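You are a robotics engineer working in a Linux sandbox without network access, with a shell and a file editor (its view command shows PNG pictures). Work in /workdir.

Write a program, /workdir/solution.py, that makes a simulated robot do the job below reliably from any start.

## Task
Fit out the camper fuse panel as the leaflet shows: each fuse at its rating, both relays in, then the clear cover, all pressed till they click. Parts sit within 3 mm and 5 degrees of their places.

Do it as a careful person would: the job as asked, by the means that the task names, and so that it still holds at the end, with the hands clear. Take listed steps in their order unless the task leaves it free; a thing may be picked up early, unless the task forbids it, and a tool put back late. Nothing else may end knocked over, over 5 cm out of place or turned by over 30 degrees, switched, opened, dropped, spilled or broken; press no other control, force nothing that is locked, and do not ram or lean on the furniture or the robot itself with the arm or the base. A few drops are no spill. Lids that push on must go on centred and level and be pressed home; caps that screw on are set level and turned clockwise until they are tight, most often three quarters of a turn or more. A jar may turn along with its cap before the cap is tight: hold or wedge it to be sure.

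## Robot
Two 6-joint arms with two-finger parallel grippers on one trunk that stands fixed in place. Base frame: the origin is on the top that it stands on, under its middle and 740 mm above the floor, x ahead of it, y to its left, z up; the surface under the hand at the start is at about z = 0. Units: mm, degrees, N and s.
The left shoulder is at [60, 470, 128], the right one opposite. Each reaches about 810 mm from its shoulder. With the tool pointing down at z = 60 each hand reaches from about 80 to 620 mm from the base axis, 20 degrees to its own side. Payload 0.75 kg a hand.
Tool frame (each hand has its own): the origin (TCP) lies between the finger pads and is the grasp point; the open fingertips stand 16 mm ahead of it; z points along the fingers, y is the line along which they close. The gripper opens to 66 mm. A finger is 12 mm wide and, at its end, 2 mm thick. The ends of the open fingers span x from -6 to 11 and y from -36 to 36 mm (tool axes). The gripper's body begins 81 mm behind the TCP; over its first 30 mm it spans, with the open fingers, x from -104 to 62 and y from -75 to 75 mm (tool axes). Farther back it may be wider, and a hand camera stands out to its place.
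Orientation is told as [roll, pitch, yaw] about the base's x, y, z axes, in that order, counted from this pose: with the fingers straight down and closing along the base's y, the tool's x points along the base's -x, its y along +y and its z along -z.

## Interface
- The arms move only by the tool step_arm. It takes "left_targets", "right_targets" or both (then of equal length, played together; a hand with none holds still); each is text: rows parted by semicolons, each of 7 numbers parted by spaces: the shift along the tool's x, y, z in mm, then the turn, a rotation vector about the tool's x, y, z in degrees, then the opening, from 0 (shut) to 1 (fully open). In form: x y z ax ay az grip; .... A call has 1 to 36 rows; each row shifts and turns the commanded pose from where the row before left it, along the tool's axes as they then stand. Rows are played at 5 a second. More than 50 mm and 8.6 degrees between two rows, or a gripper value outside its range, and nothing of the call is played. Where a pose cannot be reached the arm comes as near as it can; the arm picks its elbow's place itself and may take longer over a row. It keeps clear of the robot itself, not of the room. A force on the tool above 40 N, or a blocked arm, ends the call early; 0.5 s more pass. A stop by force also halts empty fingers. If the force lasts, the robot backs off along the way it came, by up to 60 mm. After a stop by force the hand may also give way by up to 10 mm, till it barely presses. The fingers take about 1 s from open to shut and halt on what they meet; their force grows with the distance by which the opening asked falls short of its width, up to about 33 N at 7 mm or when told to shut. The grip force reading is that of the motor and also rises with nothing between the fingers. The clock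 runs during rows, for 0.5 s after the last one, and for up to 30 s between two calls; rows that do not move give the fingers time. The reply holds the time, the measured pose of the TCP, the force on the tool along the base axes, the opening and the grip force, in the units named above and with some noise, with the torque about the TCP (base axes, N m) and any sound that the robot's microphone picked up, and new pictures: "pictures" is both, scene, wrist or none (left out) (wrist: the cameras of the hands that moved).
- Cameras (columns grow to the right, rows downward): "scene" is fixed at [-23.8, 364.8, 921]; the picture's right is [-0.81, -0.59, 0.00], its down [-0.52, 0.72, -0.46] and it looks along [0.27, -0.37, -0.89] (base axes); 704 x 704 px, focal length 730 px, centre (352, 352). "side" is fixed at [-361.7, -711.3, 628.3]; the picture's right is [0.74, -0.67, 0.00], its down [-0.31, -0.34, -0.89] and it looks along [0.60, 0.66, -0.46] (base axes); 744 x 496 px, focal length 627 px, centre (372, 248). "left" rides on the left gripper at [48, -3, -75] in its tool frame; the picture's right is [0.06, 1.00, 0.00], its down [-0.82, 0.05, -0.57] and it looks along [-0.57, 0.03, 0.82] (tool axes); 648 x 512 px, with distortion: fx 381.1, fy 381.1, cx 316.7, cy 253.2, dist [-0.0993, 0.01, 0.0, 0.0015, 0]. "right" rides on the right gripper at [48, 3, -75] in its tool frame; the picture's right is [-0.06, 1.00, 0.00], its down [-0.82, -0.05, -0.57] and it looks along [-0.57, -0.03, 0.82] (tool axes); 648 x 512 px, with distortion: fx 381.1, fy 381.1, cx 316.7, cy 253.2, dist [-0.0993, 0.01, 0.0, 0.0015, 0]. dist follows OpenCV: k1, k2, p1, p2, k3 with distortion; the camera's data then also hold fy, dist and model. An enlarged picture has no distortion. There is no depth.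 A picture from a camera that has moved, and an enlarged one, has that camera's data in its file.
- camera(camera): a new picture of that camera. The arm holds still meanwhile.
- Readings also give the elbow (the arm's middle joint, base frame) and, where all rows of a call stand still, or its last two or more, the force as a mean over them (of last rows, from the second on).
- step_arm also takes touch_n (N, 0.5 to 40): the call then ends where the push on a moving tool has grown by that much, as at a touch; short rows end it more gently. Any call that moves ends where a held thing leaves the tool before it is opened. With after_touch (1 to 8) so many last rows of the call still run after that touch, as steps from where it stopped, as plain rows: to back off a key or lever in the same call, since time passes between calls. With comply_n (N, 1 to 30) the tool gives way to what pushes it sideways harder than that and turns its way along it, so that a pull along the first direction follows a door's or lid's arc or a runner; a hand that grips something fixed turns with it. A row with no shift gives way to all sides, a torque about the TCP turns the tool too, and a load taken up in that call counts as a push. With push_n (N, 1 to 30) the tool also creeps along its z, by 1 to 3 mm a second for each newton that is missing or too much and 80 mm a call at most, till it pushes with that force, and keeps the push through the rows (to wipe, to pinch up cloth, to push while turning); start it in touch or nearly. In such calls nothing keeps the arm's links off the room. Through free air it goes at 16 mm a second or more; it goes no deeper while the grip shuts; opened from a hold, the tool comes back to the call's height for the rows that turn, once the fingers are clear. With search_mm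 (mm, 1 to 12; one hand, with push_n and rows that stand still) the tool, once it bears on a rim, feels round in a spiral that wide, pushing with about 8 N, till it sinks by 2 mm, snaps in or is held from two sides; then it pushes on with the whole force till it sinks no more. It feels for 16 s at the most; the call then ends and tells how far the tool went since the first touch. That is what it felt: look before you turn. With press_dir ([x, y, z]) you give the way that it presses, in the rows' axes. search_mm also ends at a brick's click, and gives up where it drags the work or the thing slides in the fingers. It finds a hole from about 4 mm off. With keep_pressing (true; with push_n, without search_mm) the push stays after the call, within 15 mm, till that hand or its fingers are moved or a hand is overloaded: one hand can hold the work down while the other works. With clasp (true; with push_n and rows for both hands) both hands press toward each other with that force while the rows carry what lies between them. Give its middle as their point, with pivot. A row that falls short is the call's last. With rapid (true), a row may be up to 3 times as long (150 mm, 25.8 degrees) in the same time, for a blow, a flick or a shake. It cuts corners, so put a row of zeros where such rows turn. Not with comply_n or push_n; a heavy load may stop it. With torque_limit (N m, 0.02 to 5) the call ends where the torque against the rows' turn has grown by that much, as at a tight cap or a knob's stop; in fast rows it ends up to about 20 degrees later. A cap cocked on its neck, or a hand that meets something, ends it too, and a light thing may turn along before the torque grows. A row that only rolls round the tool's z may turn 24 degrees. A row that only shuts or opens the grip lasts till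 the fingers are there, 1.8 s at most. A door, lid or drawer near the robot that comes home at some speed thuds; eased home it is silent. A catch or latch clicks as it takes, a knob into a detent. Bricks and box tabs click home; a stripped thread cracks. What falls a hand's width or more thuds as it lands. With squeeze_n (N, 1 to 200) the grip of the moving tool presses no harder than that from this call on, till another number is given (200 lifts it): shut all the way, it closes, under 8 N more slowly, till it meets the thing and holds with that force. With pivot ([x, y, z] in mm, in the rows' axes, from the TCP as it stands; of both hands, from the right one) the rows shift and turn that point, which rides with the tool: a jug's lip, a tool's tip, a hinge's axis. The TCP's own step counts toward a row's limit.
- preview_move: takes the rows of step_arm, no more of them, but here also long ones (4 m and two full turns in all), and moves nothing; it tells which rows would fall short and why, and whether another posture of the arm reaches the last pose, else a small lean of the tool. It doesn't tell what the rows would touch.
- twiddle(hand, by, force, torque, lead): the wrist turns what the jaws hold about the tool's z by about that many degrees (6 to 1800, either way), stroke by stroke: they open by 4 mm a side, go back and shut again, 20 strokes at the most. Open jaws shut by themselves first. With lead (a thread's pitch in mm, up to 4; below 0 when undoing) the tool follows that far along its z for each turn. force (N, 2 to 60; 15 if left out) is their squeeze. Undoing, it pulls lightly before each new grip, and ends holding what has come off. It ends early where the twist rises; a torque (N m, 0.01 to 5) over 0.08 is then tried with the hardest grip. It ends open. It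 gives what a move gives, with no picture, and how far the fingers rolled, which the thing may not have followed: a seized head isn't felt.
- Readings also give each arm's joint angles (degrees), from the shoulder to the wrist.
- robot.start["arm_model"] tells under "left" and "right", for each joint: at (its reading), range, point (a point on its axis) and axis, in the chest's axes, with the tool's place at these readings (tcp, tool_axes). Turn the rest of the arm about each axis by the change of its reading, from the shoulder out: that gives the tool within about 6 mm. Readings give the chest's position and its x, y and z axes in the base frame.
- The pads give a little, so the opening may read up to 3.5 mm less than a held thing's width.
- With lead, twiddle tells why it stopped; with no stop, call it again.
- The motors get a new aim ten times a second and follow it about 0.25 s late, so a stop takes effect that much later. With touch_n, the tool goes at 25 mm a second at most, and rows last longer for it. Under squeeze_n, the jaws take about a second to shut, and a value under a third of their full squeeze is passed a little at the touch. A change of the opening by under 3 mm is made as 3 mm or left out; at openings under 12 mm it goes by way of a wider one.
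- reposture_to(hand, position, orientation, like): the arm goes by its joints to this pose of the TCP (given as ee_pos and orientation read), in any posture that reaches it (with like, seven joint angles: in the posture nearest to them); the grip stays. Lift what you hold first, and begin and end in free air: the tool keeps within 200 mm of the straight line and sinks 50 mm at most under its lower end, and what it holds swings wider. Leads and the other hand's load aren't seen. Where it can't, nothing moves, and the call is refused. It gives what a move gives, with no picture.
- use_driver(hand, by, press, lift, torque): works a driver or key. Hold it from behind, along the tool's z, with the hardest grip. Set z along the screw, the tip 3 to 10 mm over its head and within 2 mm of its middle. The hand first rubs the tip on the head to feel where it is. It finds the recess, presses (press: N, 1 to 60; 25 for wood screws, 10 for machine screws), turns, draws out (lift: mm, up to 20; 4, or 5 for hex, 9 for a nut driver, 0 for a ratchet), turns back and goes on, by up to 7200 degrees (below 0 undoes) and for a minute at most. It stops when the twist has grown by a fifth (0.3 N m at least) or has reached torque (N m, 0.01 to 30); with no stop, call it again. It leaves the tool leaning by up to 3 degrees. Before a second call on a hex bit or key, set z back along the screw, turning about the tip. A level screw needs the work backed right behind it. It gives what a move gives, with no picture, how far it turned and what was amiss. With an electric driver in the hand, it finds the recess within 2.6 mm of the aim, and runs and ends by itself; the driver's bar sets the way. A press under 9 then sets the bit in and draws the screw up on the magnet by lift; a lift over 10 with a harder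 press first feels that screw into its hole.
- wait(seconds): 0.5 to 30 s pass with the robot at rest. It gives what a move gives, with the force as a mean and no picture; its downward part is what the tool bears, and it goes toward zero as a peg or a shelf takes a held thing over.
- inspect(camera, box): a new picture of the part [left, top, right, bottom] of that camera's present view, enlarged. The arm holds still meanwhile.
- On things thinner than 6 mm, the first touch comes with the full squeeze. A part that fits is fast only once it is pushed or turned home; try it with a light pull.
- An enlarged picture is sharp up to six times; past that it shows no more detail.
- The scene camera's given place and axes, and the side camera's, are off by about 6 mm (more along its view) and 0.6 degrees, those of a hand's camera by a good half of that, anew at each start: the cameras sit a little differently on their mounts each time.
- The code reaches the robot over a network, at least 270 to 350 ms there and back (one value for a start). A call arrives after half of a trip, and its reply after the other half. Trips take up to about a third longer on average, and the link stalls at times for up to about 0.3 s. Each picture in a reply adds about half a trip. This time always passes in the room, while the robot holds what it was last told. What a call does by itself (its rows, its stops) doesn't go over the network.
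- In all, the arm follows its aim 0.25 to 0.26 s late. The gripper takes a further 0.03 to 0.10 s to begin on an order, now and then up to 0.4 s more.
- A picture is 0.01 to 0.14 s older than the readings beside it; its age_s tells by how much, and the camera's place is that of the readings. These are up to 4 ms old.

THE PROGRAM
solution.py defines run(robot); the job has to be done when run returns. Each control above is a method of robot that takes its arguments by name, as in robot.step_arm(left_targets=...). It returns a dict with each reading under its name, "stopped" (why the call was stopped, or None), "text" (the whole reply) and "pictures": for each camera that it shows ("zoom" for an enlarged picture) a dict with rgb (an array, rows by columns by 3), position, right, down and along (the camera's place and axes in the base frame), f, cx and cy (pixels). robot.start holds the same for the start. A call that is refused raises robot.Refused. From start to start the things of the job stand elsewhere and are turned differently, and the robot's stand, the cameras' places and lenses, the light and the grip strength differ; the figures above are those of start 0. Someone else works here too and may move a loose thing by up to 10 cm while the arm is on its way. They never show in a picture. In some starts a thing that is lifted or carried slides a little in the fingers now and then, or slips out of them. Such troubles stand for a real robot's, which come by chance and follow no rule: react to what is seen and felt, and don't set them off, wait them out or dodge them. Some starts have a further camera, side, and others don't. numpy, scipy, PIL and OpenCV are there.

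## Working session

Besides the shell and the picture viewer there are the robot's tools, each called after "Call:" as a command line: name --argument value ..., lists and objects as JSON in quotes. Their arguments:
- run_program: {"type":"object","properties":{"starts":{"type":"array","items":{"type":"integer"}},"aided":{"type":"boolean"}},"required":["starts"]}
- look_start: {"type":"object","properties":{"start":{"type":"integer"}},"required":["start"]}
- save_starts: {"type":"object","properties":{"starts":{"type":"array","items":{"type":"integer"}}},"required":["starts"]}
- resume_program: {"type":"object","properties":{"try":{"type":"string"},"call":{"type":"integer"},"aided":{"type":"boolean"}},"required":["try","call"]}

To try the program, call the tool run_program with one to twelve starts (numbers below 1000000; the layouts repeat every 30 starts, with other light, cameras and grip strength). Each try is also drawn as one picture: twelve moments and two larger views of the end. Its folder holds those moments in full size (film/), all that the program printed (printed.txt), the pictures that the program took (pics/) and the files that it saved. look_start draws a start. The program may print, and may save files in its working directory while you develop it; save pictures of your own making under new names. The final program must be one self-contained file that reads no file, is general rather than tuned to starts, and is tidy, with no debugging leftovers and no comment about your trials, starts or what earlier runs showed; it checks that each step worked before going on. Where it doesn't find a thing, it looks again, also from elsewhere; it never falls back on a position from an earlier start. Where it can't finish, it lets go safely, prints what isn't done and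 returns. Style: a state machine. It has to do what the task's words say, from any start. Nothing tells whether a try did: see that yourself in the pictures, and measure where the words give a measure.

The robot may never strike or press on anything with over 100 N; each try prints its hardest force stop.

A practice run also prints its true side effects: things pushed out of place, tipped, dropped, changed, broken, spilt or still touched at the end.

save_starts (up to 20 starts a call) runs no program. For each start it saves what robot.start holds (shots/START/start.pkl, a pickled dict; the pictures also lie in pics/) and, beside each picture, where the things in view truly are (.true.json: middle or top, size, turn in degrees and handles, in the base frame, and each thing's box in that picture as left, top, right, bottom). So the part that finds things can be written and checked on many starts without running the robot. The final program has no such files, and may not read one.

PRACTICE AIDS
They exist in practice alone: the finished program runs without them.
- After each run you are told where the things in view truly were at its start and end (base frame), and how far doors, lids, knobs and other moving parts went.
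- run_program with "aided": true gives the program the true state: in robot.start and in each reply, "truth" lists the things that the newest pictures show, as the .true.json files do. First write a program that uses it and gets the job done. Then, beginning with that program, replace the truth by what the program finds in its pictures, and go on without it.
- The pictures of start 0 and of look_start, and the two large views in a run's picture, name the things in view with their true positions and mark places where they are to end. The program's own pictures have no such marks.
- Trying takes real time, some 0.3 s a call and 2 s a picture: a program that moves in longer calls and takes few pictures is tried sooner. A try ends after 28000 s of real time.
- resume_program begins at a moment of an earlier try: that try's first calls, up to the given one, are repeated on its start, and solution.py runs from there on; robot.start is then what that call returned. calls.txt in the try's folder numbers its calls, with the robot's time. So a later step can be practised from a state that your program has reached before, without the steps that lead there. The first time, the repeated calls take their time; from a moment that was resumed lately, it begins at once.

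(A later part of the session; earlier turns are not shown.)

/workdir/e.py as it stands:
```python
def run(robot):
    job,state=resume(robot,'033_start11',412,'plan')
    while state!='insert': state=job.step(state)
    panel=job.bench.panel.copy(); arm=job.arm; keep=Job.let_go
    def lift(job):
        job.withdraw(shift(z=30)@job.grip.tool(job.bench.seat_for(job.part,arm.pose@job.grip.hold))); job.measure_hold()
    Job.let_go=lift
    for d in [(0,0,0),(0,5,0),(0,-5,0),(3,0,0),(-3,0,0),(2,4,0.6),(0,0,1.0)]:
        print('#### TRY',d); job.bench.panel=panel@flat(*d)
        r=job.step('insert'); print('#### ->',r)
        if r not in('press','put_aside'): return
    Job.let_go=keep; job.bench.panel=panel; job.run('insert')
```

```bash
cd /workdir && cut -c1-150 runs/035_start11/log.txt | grep -v 'panel here'
```

```text
[412] t=0 plan cover right
     plan right 0 > 0 open 60 cost 0.0 final cpu 0.1
[412] t=0 pick cover right
     find_cover v414 q=0.98 [   0.      0.     60.61  378.77 -340.51    0.  ] moved [ 0.    0.    0.01  0.61 -0.64  0.  ]
     find_again v414 q=0.99 fill=0.11 [ 0.    0.    0.01  0.61 -0.64  0.  ]
     settle [-0.71  1.32  0.01] F [ 0.6  1.2 -3.7]
     grip 46.5 19.5
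     find_held v421 q=0.93 w=46.5 [ 0.08  0.63  0.32 -0.84  0.03 -1.71]
[422] t=898 carry cover right
     find_held v423 q=0.79 w=46.5 [-0.08  0.76  0.   -0.42 -0.04  0.02]
     find_held v426 q=0.85 w=46.5 [-0.01 -0.17 -0.1   0.15 -0.    0.18]
#### TRY (0, 0, 0)
[426] t=909 insert cover right
     touch 4 [ 0.81 -1.47  0.38] F [2.8 3.5 2.6] rot [-0.01 -0.01 -0.02]
   !! 432 step ['the right tool went : [-0.1, -0.4, -1.1]', 'heard: snap', 'stopped in row 3 (right hand): it sank and bears again, or is held from tw
     find_held v433 q=0.68 w=46.7 [-0.72  0.72 -0.24 -0.12 -0.36  0.02]
     SEEK [-0.53  0.9  -0.13 -1.17 -0.12 -1.34] tip [-1.17 -0.14 -1.34]
   !! 434 step ['heard: pop']
     find_held v435 q=0.88 w=46.7 [ 0.26  0.21  0.19 -0.34  0.13  0.22]
#### -> press
#### TRY (0, 5, 0)
[435] t=921 insert cover right
     touch 12 [-1.18 -0.35 -0.35] F [3.9 5.1 3.1] rot [ 0.79 -0.58  0.28]
   !! 449 step ['the right tool went : [0.2, -5.1, -6.5]', 'heard: snap', 'stopped in row 3 (right hand): it sank and bears again, or is held from two
     find_held v450 q=0.69 w=46.9 [-3.43  0.07 -0.64  0.45 -1.62  1.39]
     SEEK [-0.57 -0.78 -0.19  0.02 -5.13 -1.43] tip [ 0.09 -5.13 -1.43]
   !! 451 step ['heard: pop']
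     find_held v452 q=0.77 w=46.9 [ 0.73 -0.07 -0.08 -0.11  0.34 -0.01]
#### -> press
#### TRY (0, -5, 0)
[452] t=949 insert cover right
     touch 8 [-0.21  0.79 -0.26] F [ 9.1 10.5 -1.3] rot [ 0.77 -0.51  0.14]
   !! 462 step ['the right tool went : [-0.3, 3.9, -5.5]', 'heard: snap', 'stopped in row 3 (right hand): it sank and bears again, or is held from two
     find_held v463 q=0.64 w=46.9 [-3.71  0.03 -0.53  0.2  -1.68  1.16]
     SEEK [-0.57 -1.08 -0.33  0.27  4.82 -1.6 ] tip [ 0.2   4.82 -1.6 ]
   !! 464 step ['heard: pop']
     find_held v465 q=0.68 w=46.9 [-0.28 -0.14  0.28 -0.21 -0.13 -0.41]
#### -> press
#### TRY (3, 0, 0)
[465] t=972 insert cover right
     touch 9 [ 0.43  0.37 -0.79] F [2.2 2.4 2. ] rot [ 0.75 -0.69 -0.03]
   !! 476 step ['the right tool went : [0.0, -5.3, -4.5]']
   !! 477 step ['stopped in row 1 (right hand): the force on the tool changed by as much as was asked; the commanded ']
     find_held v478 q=0.57 w=46.9 [-1.94  0.    0.39  0.04 -0.72  5.35]
     SEEK [-0.25 -1.18 -1.13  0.63 -5.91  6.81] tip [ 0.71 -5.9   6.81]
     touch 9 [-0.07 -0.25  1.  ] F [ 8.4  9.1 -1.3] rot [ 0.48 -0.75 -0.17]
   !! 490 step ['the right tool went : [-0.7, -1.4, -3.9]']
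   !! 491 step ['stopped in row 2 (right hand): the force on the tool changed by as much as was asked; the commanded ']
     find_held v492 q=0.52 w=47.1 [-2.27 -0.04  0.69 -1.07 -0.56  7.35]
       f6 [ 1.04  2.67 -4.25] [-6.6 -6.8  1.4] lead [-0.05  0.79 -0.76  0.1   0.52 -0.24] rot [ 3.6  -2.97 -1.44]
       f6 [ 0.72  9.25 -3.53] [-3.  -2.2  4.5] lead [-0.21  1.08 -0.48  0.14  0.51 -0.07] rot [ 4.59 -3.64 -1.51]
       f6 [ 0.63 10.73 -3.76] [-7.2 -8.5  9.7] lead [-0.09  1.21 -0.37  0.17 -0.   -0.  ] rot [ 4.79 -3.94 -1.38]
       f6 [ 0.69 11.08 -4.4 ] [-1.3 -1.5  5.5] lead [ 0.05  0.42 -0.9   0.09  0.1   0.04] rot [ 4.97 -3.94 -1.79]
       F10 [ 0.85 11.24 -4.23] [-4.6 -5.9  4.4] lead [ 0.01  0.83 -1.02  0.18  0.55 -0.08] rot [ 5.16 -4.23 -1.86]
     find_held v502 q=0.51 w=47.3 [-1.22 -0.04  0.55 -0.33 -0.29  1.1 ]
     SEEK [ 1.57 -4.38 -0.75 -1.06  9.73 11.99] tip [-1.2   9.71 11.99]
     touch 12 [0.01 0.06 2.53] F [3.4 8.1 4.3] rot [ 1.11 -0.94  0.  ]
   !! 517 step ['the right tool went : [0.4, -0.7, -2.5]']
   !! 518 step ['stopped in row 1 (right hand): the force on the tool changed by as much as was asked; the commanded ']
     find_held v519 q=0.44 w=47.3 [-2.9  -0.01  0.75 -0.08 -0.53  2.87]
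     SEEK [ 0.08 -2.34 -0.12  1.05  1.62 11.6 ] tip [ 1.02  1.64 11.6 ]
     touch 7 [0.28 0.79 2.87] F [ 7.7  4.5 14.8] rot [0.1  0.04 0.09]
   !! 529 step ['the right tool went : [0.7, 1.2, -2.3]']
   !! 530 step ['stopped in row 1 (right hand): the force on the tool changed by as much as was asked; the commanded ']
     find_held v531 q=0.43 w=46.9 [ 0.34  0.05 -0.47  0.4   0.07  0.46]
     SEEK [ 0.07  0.58 -0.04  0.97 -0.    8.82] tip [0.97 0.01 8.82]
     touch 5 [-0.59  1.28  1.2 ] F [-1.   1.2 11.2] rot [-0.05  0.    0.22]
   !! 539 step ['the right tool went : [-6.7, -0.6, -7.2]', 'stopped in row 3 (right hand): it sank and bears again, or is held from two sides; ']
     find_held v540 q=0.43 w=46.9 [-0.7   0.06 -0.54  0.46 -0.12 -0.71]
     SEEK [ 0.04 -1.84 -0.12 -4.32  0.48  1.15] tip [-4.33  0.41  1.15]
     find_held v542 q=0.43 w=46.7 [ 0.85  0.02  0.29  0.19  0.18 -1.78]
#### -> press
#### TRY (-3, 0, 0)
[542] t=1147 insert cover right
     touch 12 [ 0.72 -0.48  0.56] F [1.5 1.8 2.9] rot [ 1.22 -1.32 -0.07]
   !! 556 step ['the right tool went : [1.0, -0.6, -4.4]', 'stopped in row 3 (right hand): it sank and bears again, or is held from two sides; ']
     find_held v557 q=0.40 w=46.7 None
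     SEEK [ 4.81 -0.24  1.16  1.87  0.82 -1.07] tip [ 1.86  0.85 -1.07]
     touch 9 [-0.05  0.85  0.33] F [0.6 2.2 2.3] rot [ 0.74 -1.18 -0.11]
   !! 568 step ['the right tool went : [0.2, -1.3, -2.9]', 'stopped in row 3 (right hand): it sank and bears again, or is held from two sides; ']
     find_held v569 q=0.43 w=46.7 [-3.16  0.01 -0.4   0.1  -0.56  1.86]
     SEEK [ 0.12  0.   -0.12  1.72 -0.25  0.87] tip [ 1.72 -0.23  0.87]
     find_held v571 q=0.45 w=46.7 [ 0.07  0.02  0.02  0.14  0.01 -0.43]
#### -> press
#### TRY (2, 4, 0.6)
[571] t=1205 insert cover right
     touch 9 [-0.49 -0.04  1.04] F [1.3 0.  2.8] rot [ 0.41 -0.72 -0.38]
   !! 582 step ['the right tool went : [0.0, -0.4, -4.7]']
   !! 583 step ['stopped in row 2 (right hand): the force on the tool changed by as much as was asked; the commanded ']
     find_held v584 q=0.36 w=46.7 None
       f6 [ 0.16  5.84 -5.17] [-3.2 -0.9  7.3] lead [-0.32  1.22 -1.59 -0.45  1.59  0.38] rot [ 2.24 -1.64 -0.48]
       f6 [ 0.32  7.11 -5.15] [-8.4 -9.8 12.7] lead [ 0.06  1.19 -1.39 -0.43  0.3   0.34] rot [ 2.73 -1.57 -0.38]
       f6 [ 0.26  7.4  -5.44] [-11.  -15.4   6.7] lead [ 0.09  0.44 -1.41  0.06  0.11 -0.  ] rot [ 2.73 -1.75 -0.55]
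       f6 [ 0.27  8.34 -5.88] [-6.9 -9.2  0.7] lead [ 0.08 -0.03 -2.19 -0.2   0.33  0.31] rot [ 3.31 -2.15 -0.52]
       F10 [ 0.31  8.35 -5.75] [ -8.5 -11.9   4.5] lead [ 0.14  0.53 -1.66 -0.35  0.37  0.28] rot [ 3.41 -2.25 -0.36]
     find_held v594 q=0.33 w=46.9 None
     SEEK [ 3.35 -2.33 -0.36  0.51  8.34  2.25] tip [0.31 8.35 2.25]
     touch 1 [-3.56 -2.35  0.9 ] F [-3.  -2.9  2.2] rot [-0.74  1.23 -0.25]
   !! 598 step ['the right tool went : [0.8, -0.1, 0.0]']
   !! 599 step ['stopped in row 2 (right hand): the force on the tool changed by as much as was asked; the commanded ']
     find_held v600 q=0.39 w=46.7 [-1.63 -0.05 -0.96  0.44 -0.17  4.85]
       f6 [-3.7  -2.54 -6.02] [-1.1  0.2  0.2] lead [ 0.27  0.19  1.87 -0.28 -1.4  -0.29] rot [-1.06  1.93  0.84]
       f6 [-3.68 -3.45 -5.85] [10.8 12.8  0.5] lead [ 0.4   0.82  2.42 -0.3   0.02  0.83] rot [-1.09  1.94  2.16]
       f6 [-3.87 -5.62 -8.56] [13.5 13.7  5.3] lead [ 0.62  1.22  2.73 -0.45 -0.27  0.62] rot [-1.42  2.56  2.85]
       f6 [-3.92 -5.82 -8.57] [14.2 15.5 10.9] lead [ 0.62  1.72  2.81 -0.32 -0.06  0.11] rot [-1.43  2.63  3.27]
       F10 [-3.92 -6.01 -8.45] [18.1 18.3 15.2] lead [ 0.53  2.41  2.73 -0.53  0.11  0.2 ] rot [-1.35  2.6   3.67]
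     find_held v610 q=0.40 w=46.9 [ 1.17 -0.1  -3.28 -0.87  0.17 -0.51]
     SEEK [-1.82  2.35 -0.56 -4.31 -5.83  3.9 ] tip [-4.16 -5.93  3.9 ]
   !! 611 step ['stopped in row 4 (right hand): the force on the tool passed its limit at 40 N (the readings are from']
   EXC Halted ['insert:2052', 'withdraw:1792'] [402.58 -49.7   42.35] 46.9
#### -> recover
```

```bash
cd /workdir && for r in 033_start11 033_start10 033_start12 033_start4 033_start6 033_start7 033_start8 033_start5; do echo == $r; grep -E 'panel here|  plan |SEEK' runs/$r/log.txt | awk '/plan /{p=$2" "$3">"$5} /panel here/{h=$0; sub(/.*panel here /,"",h); gsub(/array|\(|\)/,"",h)} /SEEK/{t=$0; sub(/.*tip/,"",t); printf "%-14s %-62s %s\n",p,h,t}' | head -9; done
```

```text
== 033_start11
left 0>0       v53 16, [ 0.03,  0.12,  0.06,  0.65, -0.24,  0.04]              [ 0.08  0.98 -5.57]
left 10>10     v93 12, [ 0.06,  0.2 ,  0.01,  0.17, -0.24, -0.26]              [-0.01  0.9  -7.76]
left -10>-10   v141 2, [-0.02, -0.32,  0.07, -0.06, -0.87,  0.44]              [ 1.09  0.54 -8.34]
left -20>-20   v192 2, [-0.01, -0.35,  0.03, -0.12, -0.81,  0.48]              [ 1.24 -3.32 -4.98]
right 0>0      v246 3, [ 0.03, -0.21, -0.04,  0.1 , -0.11, -0.06]              [ 0.44  0.7  -7.78]
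right 45>-45   v293 4, [-0.16, -0.41,  0.07,  0.44,  0.34,  0.37]              [-1.    0.31 -7.97]
right -35>55   v366 None                                                       [ 0.21  1.59 -5.77]
right 0>0      v424 None                                                       [ -0.4  -16.77   3.08]
right 0>0      v424 None                                                       [ 0.27 -9.23  3.77]
== 033_start10
left 0>0       v55 16, [ 0.05, -0.22,  0.06,  0.38,  0.12,  0.27]              [-0.69 -0.45 -9.9 ]
left 0>0       v97 14, [ 0.03, -0.2 ,  0.05,  0.4 ,  0.21,  0.26]              [-0.67 -0.73 -8.22]
left 0>0       v150 12, [ 0.06, -0.25,  0.04,  0.2 ,  0.17,  0.24]             [-0.56 -0.5  -9.38]
left 0>0       v199 4, [ 0.07, -0.51,  0.04,  0.24,  0.03,  0.06]              [-0.17  0.4  -4.7 ]
left -10>-10   v246 4, [ 0.09, -0.69,  0.04,  0.06, -0.02,  0.34]              [ 0.07  0.46 -5.63]
right 45>-45   v327 4, [-0.14, -0.38,  0.07,  0.03,  0.26, -0.24]              [ 0.24 -0.4  -6.35]
right 45>-45   v402 None                                                       [-0.25 -0.23 -3.75]
== 033_start12
left 0>0       v55 10, [-0.  , -0.37,  0.08, -0.03, -0.08, -0.31]              [ 1.49 -0.09 -8.35]
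left 10>10     v108 7, [-0.02, -0.21,  0.07, -0.17, -0.34, -0.04]              [ 0.9   0.92 -5.1 ]
left -10>-10   v154 4, [-0.04, -0.2 , -0.03,  0.29,  0.6 ,  0.2 ]              [ 0.35 -2.12 -6.48]
left -20>-20   v198 2, [-0.05, -0.12, -0.03,  0.3 ,  0.33, -0.03]              [ 1.13 -1.35 -8.65]
right 20>20    v253 2, [-0.07,  0.05,  0.04, -0.11,  0.11, -0.22]              [ 0.17 -1.47 -5.16]
right 45>-45   v300 4, [-0.54,  0.06,  0.19, -0.52, -0.47, -1.26]              [ 1.52  0.44 -4.71]
right 55>-35   v405 None                                                       [ 1.52  0.07 -6.51]
right 0>0      v454 None                                                       [ 0.89 -0.53  0.44]
== 033_start4
left 0>0       v54 2, [-0.17, -0.37, -0.04,  0.69,  0.62,  0.51]               [ 1.03 -0.83 -8.2 ]
left 10>10     v95 9, [ 0.06,  0.09,  0.04,  0.1 ,  0.04, -0.11]               [ 0.89  0.87 -6.6 ]
left 20>20     v137 7, [ 0.05,  0.14, -0.  , -0.38, -0.28,  0.07]              [ 0.76  0.86 -7.12]
left -20>-20   v178 2, [-0.13, -0.28,  0.02,  0.05,  0.53,  0.22]              [ 1.   -0.75 -8.25]
right 0>0      v223 3, [ 0.03, -0.32, -0.  , -0.28,  0.04,  0.01]              [ 1.47  0.07 -8.46]
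right 0>0      v323 None                                                       [ 0.82  0.03 -6.21]
right 55>-35   v429 None                                                       [ 0.73  0.66 -4.5 ]
right 10>10    v470 None                                                       [0.36 1.64 0.72]
== 033_start6
left 0>0       v56 2, [-0.17, -0.46,  0.07,  0.15,  0.03,  0.32]               [ 0.5   1.03 -6.26]
left 10>10     v100 11, [ 0.05, -0.09,  0.03,  0.33, -0.08, -0.08]             [-0.8   0.1  -6.27]
left -20>-20   v142 4, [ 0.24, -0.44,  0.09,  0.21, -0.11, -0.03]              [ 0.29  1.1  -8.03]
right -20>-20  v191 10, [-0.06, -0.47,  0.03, -0.07, -0.29, -0.22]             [-0.3  -0.56 -6.98]
right 0>0      v238 6, [-0.01, -0.39,  0.  , -0.08, -0.3 , -0.14]              [-0.84 -1.13 -7.24]
right 45>-45   v286 4, [-0.83, -0.06,  0.16, -0.59, -0.72, -1.21]              [-0.59 -0.73 -4.97]
right 0>0      v357 None                                                       [-1.25 -1.31 -5.34]
right 0>0      v403 None                                                       [-0.35  2.68  0.04]
== 033_start7
left -10>-10   v56 2, [-0.22, -0.48,  0.06,  0.95,  0.2 ,  0.77]               [-0.13 -0.82 -6.84]
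left 20>20     v98 10, [ 0.06, -0.62,  0.08,  0.17,  0.2 ,  0.4 ]              [ 1.24 -0.   -6.88]
left -20>-20   v142 2, [ 0.03, -0.36,  0.09,  0.75,  0.23,  0.41]              [-0.03 -0.28 -7.41]
right 28>28    v221 2, [-0.57, -0.19,  0.06,  0.07, -0.08,  0.22]              [ 0.24 -1.87 -6.93]
right 0>0      v265 3, [ 0.02, -0.17, -0.02,  0.24,  0.22,  0.04]              [ 0.18 -1.78 -5.66]
right 0>0      v333 None                                                       [ 0.82  0.59 -6.38]
right -35>55   v404 3, [-0.63, -0.35,  0.22, -0.28, -0.34, -1.03]              [ 0.05  0.46 -3.69]
right 0>0      v450 None                                                       [ 0.94 -0.14 -0.6 ]
== 033_start8
right 0>0      v53 16, [ 0.13, -0.27,  0.08,  0.31, -0.02, -0.52]              [-0.67  1.06 -7.73]
right 0>0      v95 14, [ 0.11, -0.28,  0.06,  0.57, -0.26, -0.38]              [ -1.5    1.12 -12.5 ]
right 10>10    v134 9, [ 0.14, -0.27,  0.05,  0.33, -0.05, -0.29]              [-1.03  0.29 -8.82]
right 20>20    v179 6, [ 0.08, -0.19,  0.07,  0.3 , -0.12, -0.17]              [-0.93 -0.28 -8.15]
right 0>0      v225 7, [ 0.14, -0.17,  0.02,  0.15,  0.  , -0.18]              [-0.71  0.54 -8.03]
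right 45>-45   v302 None                                                       [-1.98 -0.44 -8.23]
== 033_start5
right 0>0      v57 14, [-0.1 , -0.5 ,  0.03, -0.05,  0.25,  0.31]              [ 0.82 -0.22 -6.43]
right 0>0      v101 14, [-0.12, -0.49,  0.04,  0.1 ,  0.18,  0.27]             [ 0.82 -0.64 -8.33]
right -20>-20  v146 2, [ 0.  , -0.45,  0.03,  0.63,  0.14,  0.56]              [-0.35 -0.31 -8.55]
```

```bash
cd /workdir; ls; wc -l src/*.py dev.py e.py; cat mk.sh ed.py
```

```text
base.py
dev.py
dev_old.py
e.py
ed.py
lib.py
m1.py
m2.py
m3.py
m4.py
m5.py
mk.sh
p1.py
pics
reg.pkl
reg.py
rel.pkl
runs
shots
show.py
sm.py
solution.py
src
src_bak1
src_bak2
start0
t1.py
t10.py
t11.py
t12.py
t13.py
t14.py
t15.py
t16.py
t17.py
t18.py
t19.py
t2.py
t20.py
t21.py
t22.py
t23.py
t24.py
t25.py
t26.py
t27.py
t28.py
t29.py
t3.py
t30.py
t31.py
t32.py
t33.py
t34.py
t35.py
t36.py
t37.py
t38.py
t39.py
t4.py
t40.py
t41.py
t42.py
t43.py
t4b.py
t5.py
t6.py
t7.py
t8.py
t9.py
v
    73 src/a_geom.py
   148 src/b_view.py
   103 src/c_panel.py
   212 src/d_shape.py
    63 src/e_colour.py
    42 src/f_parts.py
   262 src/g_find.py
    78 src/h_kin.py
   261 src/i_arm.py
    38 src/j_room.py
   135 src/k_bench.py
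   190 src/l_plan.py
   122 src/m_moves.py
   390 src/n_job.py
   130 dev.py
    12 e.py
  2259 total
cat src/[a-y]_*.py dev.py ${1:-e.py} > solution.py
import re
def sub(f,a,b):
    f='src/'+f if not f.endswith('dev.py') else f
    s=open(f).read(); assert s.count(a)==1,(f,a[:60],s.count(a)); open(f,'w').write(s.replace(a,b))
def setdef(f,name,new):
    """replace a def (function or method) by name"""
    f='src/'+f; s=open(f).read()
    m=list(re.finditer(r'^( *)def '+name+r'\(',s,re.M)); assert len(m)==1,(name,len(m)); m=m[0]
    ind=m.group(1); rest=s[m.end():]
    e=re.search(r'\n+(?= {0,%d}[^ \n])'%len(ind),rest)
    end=m.end()+(e.start() if e else len(rest.rstrip('\n')))
    open(f,'w').write(s[:m.start()]+new.strip('\n')+s[end:])
```

```bash
cd /workdir; cat src/n_job.py
```

```text
# ---------------------------------------------------------------------------
# The job, as a state machine: each state is a method that names the next one
# ---------------------------------------------------------------------------
# Overview poses: x, the distance out to the arm's side, and tilt.
SURVEY_POSES = {"left": [(325, 170, 12), (240, 170, 0), (200, 170, -20)],
                "right": [(325, 420, 12), (240, 420, 0), (200, 420, -20),
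                          (200, 130, -20), (240, 130, 0), (325, 130, 12)]}
# Views of the panel, as for the left arm: yaw, tilt, where along the panel, distance.
PANEL_VIEWS = [(0, 20, 20, 230), (60, -15, 60, 220), (-70, 25, 30, 200), (-90, 0, 50, 230)]
AIMS = [(0, 0), (0, 0), (0, 2), (0, -2), (2, 0), (-2, 0)]
PRESSES = [(14, 0), (20, 0), (23, 0), (25, 3), (26, -3), (27, 5), (28, -5), (29, 7), (30, -7), (31, 7), (32, -7), (33, 0), (34, 0)]
MOST_VISITS = {"survey": 5, "calibrate": 3, "locate": 14, "plan": 14, "insert": 7, "press": 9}


class Dropped(Exception):
    """The part is no longer in the hand."""


class Job:
    def __init__(self, robot):
        self.robot = robot
        self.arms = [Arm(robot, side) for side in ("left", "right")]
        self.bench = Bench(self.arms)
        self.arm = None
        self.part = self.bench.parts[0]
        self.plan_made = self.grip = self.panel_here = None
        self.views = []
        self.calibrated = self.stale = False
        self.clicks_before = 0
        self.visits = collections.Counter()

    def run(self, state="start"):
        while state != "done":
            self.visits[state] += 1
            if self.visits[state] > MOST_VISITS.get(state, 20) and state != "finish":
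                state = "finish"
            state = self.step(state)
        for part in self.bench.parts:
            if not part.fitted:
                print("Not done:", part.name)

    def step(self, state):
        try:
            return getattr(self, state)()
        except (Halted, Dropped, self.robot.Refused):
            return "done" if state == "finish" else "recover"

    # --- shared moves ------------------------------------------------------
    def go(self, target):
        """Moves the working arm, and makes sure that what it carries is still there."""
        held = self.part if self.grip else None
        load = apply(self.grip.hold, held.shape.hull) if held else None
        travel(self.arm, target, self.bench.blocks(without=held), load)
        self.check_grip()

    def slide(self, target, step=8.0):
        if self.arm.move(target, step)["stopped"]:
            raise Halted
        self.check_grip()

    def withdraw(self, target):
        """Goes from a touch back into free air."""
        if self.arm.move(target, 6, learn=False)["stopped"]:
            raise Halted
        self.arm.anchor()
        self.check_grip()

    def check_grip(self):
        if self.grip and self.arm.width < self.grip.width - 6:
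            raise Dropped

    def park(self):
        self.go(tool_pose((300, self.arm.linkage.shoulder[1], 280), 0))

    def use(self, arm):
        if self.arm not in (None, arm):
            self.park()
        self.arm = arm

    def go_to_view(self, point, distance, yaws=range(0, 360, 30)):
        """Brings a hand's camera to look at a point; tells whether one could."""
        def poses(arm):
            return [aimed(arm, point, distance + more, yaw, tilt)
                    for yaw in yaws for tilt in (0, 15, -15, 30) for more in (0, -25)]
        found = nearest_pose(self.arms, self.arm, poses, self.bench.blocks(), 66, 12)
        if found:
            self.use(found[0])
            self.arm.opening = FULL_OPENING
            self.go(found[1])
        return found is not None

    def sight_panel(self, view, guesses):
        """Notes how this hand's camera sees the panel; gives the pose seen, or None."""
        tracks = [track_panel(view, guess, 18, (8, 8, 8, 30, 30, 30)) for guess in guesses]
        tracks = [track for track in tracks if track and len(track[1]) >= 6]
        if not tracks:
            return None
        pose, _, firmness = max(tracks, key=lambda track: len(track[1]))
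        view.arm.sightings.append(sighting(view, pose, firmness))
        return pose

    def look_at(self, pose):
        """A close picture of the part, which is believed to have this pose."""
        shape = self.part.shape
        return self.arm.look() if shape is COVER else self.arm.look(shape.centre(pose), 35)

    def measure_hold(self):
        """Sees how the part sits between the fingers."""
        arm, part = self.arm, self.part
        view = self.look_at(arm.pose @ self.grip.hold)
        hold = find_held(view, part.colour, part.shape, self.grip.hold)
        if hold is not None:
            self.grip = Grip(hold, self.grip.width, spare=9)
        return hold is not None

    def can_place(self, pose):
        planner = Planner(self.bench, self.arms, self.arm, self.part)
        return planner.strain(self.arm, self.grip, shift(z=4) @ pose, -SLACK) < np.inf

    def clicks(self):
        return sum(arm.clicks for arm in self.arms)

    def draw_in(self, seat, descent):
        """If only one end of the cover has dropped in, draws it toward the other end."""
        error = twist(inv(seat) @ self.arm.pose @ self.grip.hold)
        if error[5] > 2 and abs(error[0]) > 0.8:
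            for _ in range(4):
                self.arm.push(6, descent.point)
                descent.nudge(3.5 * np.sign(error[0]) * seat[:3, 1], np.zeros(3))
            self.arm.push(10, descent.point)
            self.measure_hold()

    def let_go(self):
        arm = self.arm
        arm.push(2)
        self.part.pose = arm.pose @ self.grip.hold
        opening, self.grip = self.grip.opening, None
        arm.grip(opening, 3)
        self.withdraw(arm.pose @ shift(z=-STAND_OFF))

    # --- states ------------------------------------------------------------
    def start(self):
        for self.arm in reversed(self.arms):
            self.slide(shift(x=-25, z=max(0, 270 - self.arm.pose[2, 3])) @ self.arm.pose, 25)
            if self.arm is not self.arms[0]:
                self.park()
        return "survey"

    def survey(self):
        """Takes pictures that together show the whole bench."""
        self.views = []
        for arm in sorted(self.arms, key=lambda arm: arm is not self.arm):
            self.use(arm)
            arm.opening = FULL_OPENING
            outward = np.sign(arm.linkage.shoulder[1])
            sway = 25 * (self.visits["survey"] % 3 - 1)
            for x, y, tilt in SURVEY_POSES[arm.side]:
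                self.go(tool_pose((x, outward * y + sway, 315), 0, tilt))
                self.views.append(arm.look())
        return "read" if self.calibrated else "calibrate"

    def calibrate(self):
        """Finds the panel, and learns from views of it what each arm's readings are off by."""
        bench = self.bench
        for arm in self.arms:
            own = [view for view in self.views if view.arm is arm]
            arm.bench_colour, arm.sightings = bench_colour(own), []
            arm.find_fingers(own)
        for view in self.views:
            view.arm.place_view(view)
        seen = None
        for view in reversed(self.views):
            if seen is None:
                seen = self.sight_panel(view, panel_guesses(view))
        if seen is None:
            return "survey"
        bench.panel = calibrate(self.arms, flat(*seen[:2, 3], yaw_of(seen)))
        bench.find_leaflet([view.arm.place_view(view) for view in self.views])
        for arm in sorted(self.arms, key=lambda arm: arm is not self.arm):
            self.use(arm)
            outward = np.sign(arm.linkage.shoulder[1])
            for yaw, tilt, along, distance in PANEL_VIEWS:
                poses = [aimed(arm, apply(bench.panel, (0, outward * (along + more), DECK_Z)),
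                               distance, outward * yaw, tilt) for more in (0, 40, 80, 120)]
                poses = [pose for pose in poses if awkwardness(arm, pose) < np.inf
                         and bench.blocks().room_for(pose, hand_points(66)) > 25]
                if not poses:
                    continue
                self.go(poses[0])
                self.views.append(arm.look())
                steps = (0, -22, 22) if len(arm.sightings) < 3 else (0,)
                if self.sight_panel(self.views[-1], [bench.panel @ shift(x, y) for x in steps
                                                     for y in steps]) is not None:
                    bench.panel = calibrate(self.arms, bench.panel)
        for arm in self.arms:
            arm.sightings = []
        for view in self.views:
            self.sight_panel(view.arm.place_view(view), [bench.panel])
        bench.panel = calibrate(self.arms, bench.panel)
        self.calibrated = all(len(arm.sightings) >= 2 for arm in self.arms)
        return "read" if self.calibrated else "survey"

    def read(self):
        self.bench.read([view.arm.place_view(view) for view in self.views])
        self.views, self.stale = [], False
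        return "locate"

    def locate(self):
        """Looks closely at the part that is next."""
        part, shape = self.part, self.part.shape
        if part.pose is None:
            return "survey"
        centre, quality = shape.centre(part.pose), 0.0
        if shape is COVER:
            if self.go_to_view(centre, 290, [yaw_of(part.pose) + turn for turn in
                                             (0, 180, 25, -25, 155, 205)]):
                view = self.bench.hide_pale(self.arm.look())
                pose, quality = find_cover(view, level(shape, part.pose), 35)
        elif self.go_to_view(centre, 170):
            view = self.bench.hide_fitted(self.arm.look(centre, 48))
            pose, quality = find_part(view, part.colour, shape, centre, 28, self.bench.support)
        if quality > (0.55 if self.visits["survey"] < 2 else 0.45):
            part.pose, part.rough = pose, False
            in_socket = self.bench.in_socket(part, pose) and self.visits["press"] % 6 != 3
            return "press" if in_socket else "plan"
        if self.stale or not part.other_places:
            return "survey"
        part.pose, part.rough = shape.placed(np.eye(4), part.other_places.pop(0)), True
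        return "locate"

    def plan(self):
        self.plan_made = Planner(self.bench, self.arms, self.arm, self.part).plan()
        return "pick" if self.plan_made else "survey" if self.visits["survey"] < 2 else "finish"

    def pick(self):
        part, shape, grip = self.part, self.part.shape, self.plan_made.grip
        self.use(self.plan_made.arm)
        arm = self.arm
        arm.opening, self.stale = grip.opening, True
        part.misses.append((arm, grip.tool(part.pose)))
        self.go(grip.tool(part.pose) @ shift(z=-STAND_OFF))
        if shape is not COVER:
            pose = find_again(self.look_at(part.pose), part.colour, shape, part.pose)
        elif self.bench.in_socket(part, part.pose):
            pose = part.pose
        else:
            pose = find_again(self.bench.hide_pale(arm.look()), part.colour, shape, part.pose)
        if pose is None:
            return "locate"
        expected, part.pose = part.pose, pose
        if not alike(pose, expected, 12, 8):
            return "plan"
        tool = grip.tool(pose)
        self.slide(tool @ shift(z=-22))
        self.slide(tool, 4)
        if arm.settle(tool) < 4:
            hold = inv(arm.pose) @ pose
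            arm.grip(0, 6, squeeze_n=24 if shape is COVER else 200)
            if abs(arm.width - grip.width + 1) < 4:
                self.grip = Grip(centred(shape, hold), grip.width, spare=9)
                if self.measure_hold():
                    part.misses.pop()
                    self.withdraw(shift(z=STAND_OFF) @ arm.pose)
                    return "carry"
        self.grip = None
        arm.grip(grip.opening, 3)
        self.slide(arm.pose @ shift(z=-STAND_OFF))
        return "locate"

    def carry(self):
        """Brings the part over its place, and sees whether it has slid on the way."""
        plan = self.plan_made
        self.measure_hold()
        if self.can_place(plan.target):
            self.go(shift(z=30) @ self.grip.tool(plan.target))
            self.measure_hold()
        if not self.can_place(plan.target):
            return "put_aside"
        return "insert" if plan.final else "set_down"

    def put_aside(self):
        """Plans to set the part down wherever the present grip allows."""
        self.part.pose = self.arm.pose @ self.grip.hold
        planner = Planner(self.bench, self.arms, self.arm, self.part)
        self.plan_made = planner.by_station([(0.0, self.arm, self.grip)], Plan())
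        if self.plan_made is None:
            return "insert"
        self.go(shift(z=30) @ self.grip.tool(self.plan_made.target))
        self.measure_hold()
        return "set_down"

    def set_down(self):
        part, rest = self.part, self.plan_made.target
        foot = apply(inv(rest), part.shape.centre(rest) * [1, 1, 0])
        descent = Descent(self.arm, self.grip.tool(rest), apply(self.grip.hold, foot))
        descent.touch()
        self.arm.push(7)
        self.let_go()
        part.pose, part.other_places = rest, []
        return "locate"

    def insert(self):
        """Feels the part into its socket, far enough for it to stand by itself."""
        arm, part, shape = self.arm, self.part, self.part.shape
        view = arm.look().without(arm.pose @ self.grip.hold, shape.all_points)
        track = track_panel(view, self.bench.panel, 5, (1, 1, 1, 3, 3, 3))
        seat = self.bench.seat_for(part, arm.pose @ self.grip.hold, track and track[0])
        self.clicks_before = self.clicks()
        for aim in AIMS:
            entry = shift(*aim, shape.travel) @ seat
            tip = apply(self.grip.hold, (0, 0, -shape.pin_length))
            descent = Descent(arm, self.grip.tool(entry), tip)
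            descent.touch(1.5)
            arm.seek(3, 10)
            self.check_grip()
            self.measure_hold()
            if shape is COVER:
                self.draw_in(seat, descent)
            error = twist(inv(seat) @ arm.pose @ self.grip.hold)
            print("     SEEK", error, "tip", apply(arm.pose @ self.grip.hold, (0, 0, -shape.pin_length)) - seat[:3, 3])
            if self.bench.in_socket(part, arm.pose @ self.grip.hold):
                self.let_go()
                return "press"
            self.withdraw(shift(z=24) @ descent.target)
            if not self.can_place(seat):
                break
        return "put_aside"

    def press(self):
        """Presses the part home with the tips of the shut fingers."""
        part, shape = self.part, self.part.shape
        seat = self.bench.panel @ part.seat
        along = (0, 70, -70)[(self.visits["press"] - 1) % 3] if shape is COVER else 0
        poses = [tool_pose(apply(seat, (0, along, shape.high[2] + 30)), yaw_of(seat) + yaw, tilt)
                 for yaw in (90, -90) for tilt in (0, 10, -10, 20, -20)]
        poses = [pose @ shift(*-fingertip(pose)) for pose in poses]
        found = nearest_pose(self.arms, self.arm, lambda arm: poses, self.bench.blocks(without=part), 0, 0)
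        if found is None:
            return "finish"
        arm, above = found
        self.use(arm)
        arm.opening = 0
        self.go(above)
        arm.grip(0, 2)
        proud = np.clip(part.pose[2, 3] - seat[2, 3], 1, shape.travel)
        descent = Descent(arm, shift(z=proud - 30) @ above, fingertip(above))
        descent.touch()
        middle = descent.offset
        for force, sway in PRESSES:
            clicked = self.clicks() > self.clicks_before
            aside = 3 * (middle - descent.offset) * [1, 1, 0] + seat[:3, 1] * sway * (not clicked)
            stopped = arm.push(22 if clicked else force, descent.point, aside)["stopped"]
            if stopped or clicked or descent.height + proud < -4:
                break
        height, clicked = descent.height + proud, self.clicks() > self.clicks_before
        print("     PRESS height", height, "clicks", self.clicks() - self.clicks_before)
        arm.push(0)
        self.withdraw(above)
        if abs(height) < (2 if clicked else 0.8):
            part.pose, part.fitted = seat, True
            return "next_part"
        if height < -4:
            return "survey"
        part.pose = shift(z=height) @ seat
        return "press" if self.visits["press"] % 3 else "plan" if shape is COVER else "locate"

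    def next_part(self):
        self.visits.clear()
        self.part = next((part for part in self.bench.parts if not part.fitted), None)
        return "locate" if self.part else "finish"

    def recover(self):
        """After a stop or a drop: up and away, then on from what is seen."""
        arm = self.arm
        if self.grip and arm.width < self.grip.width - 6:
            self.grip = None
        arm.move(shift(z=45) @ arm.pose)
        return "carry" if self.grip else "survey"

    def finish(self):
        if self.grip and self.put_aside() == "set_down":
            self.set_down()
        self.arm.opening = FULL_OPENING
        self.park()
        return "done"


def run(robot):
    Job(robot).run()
```

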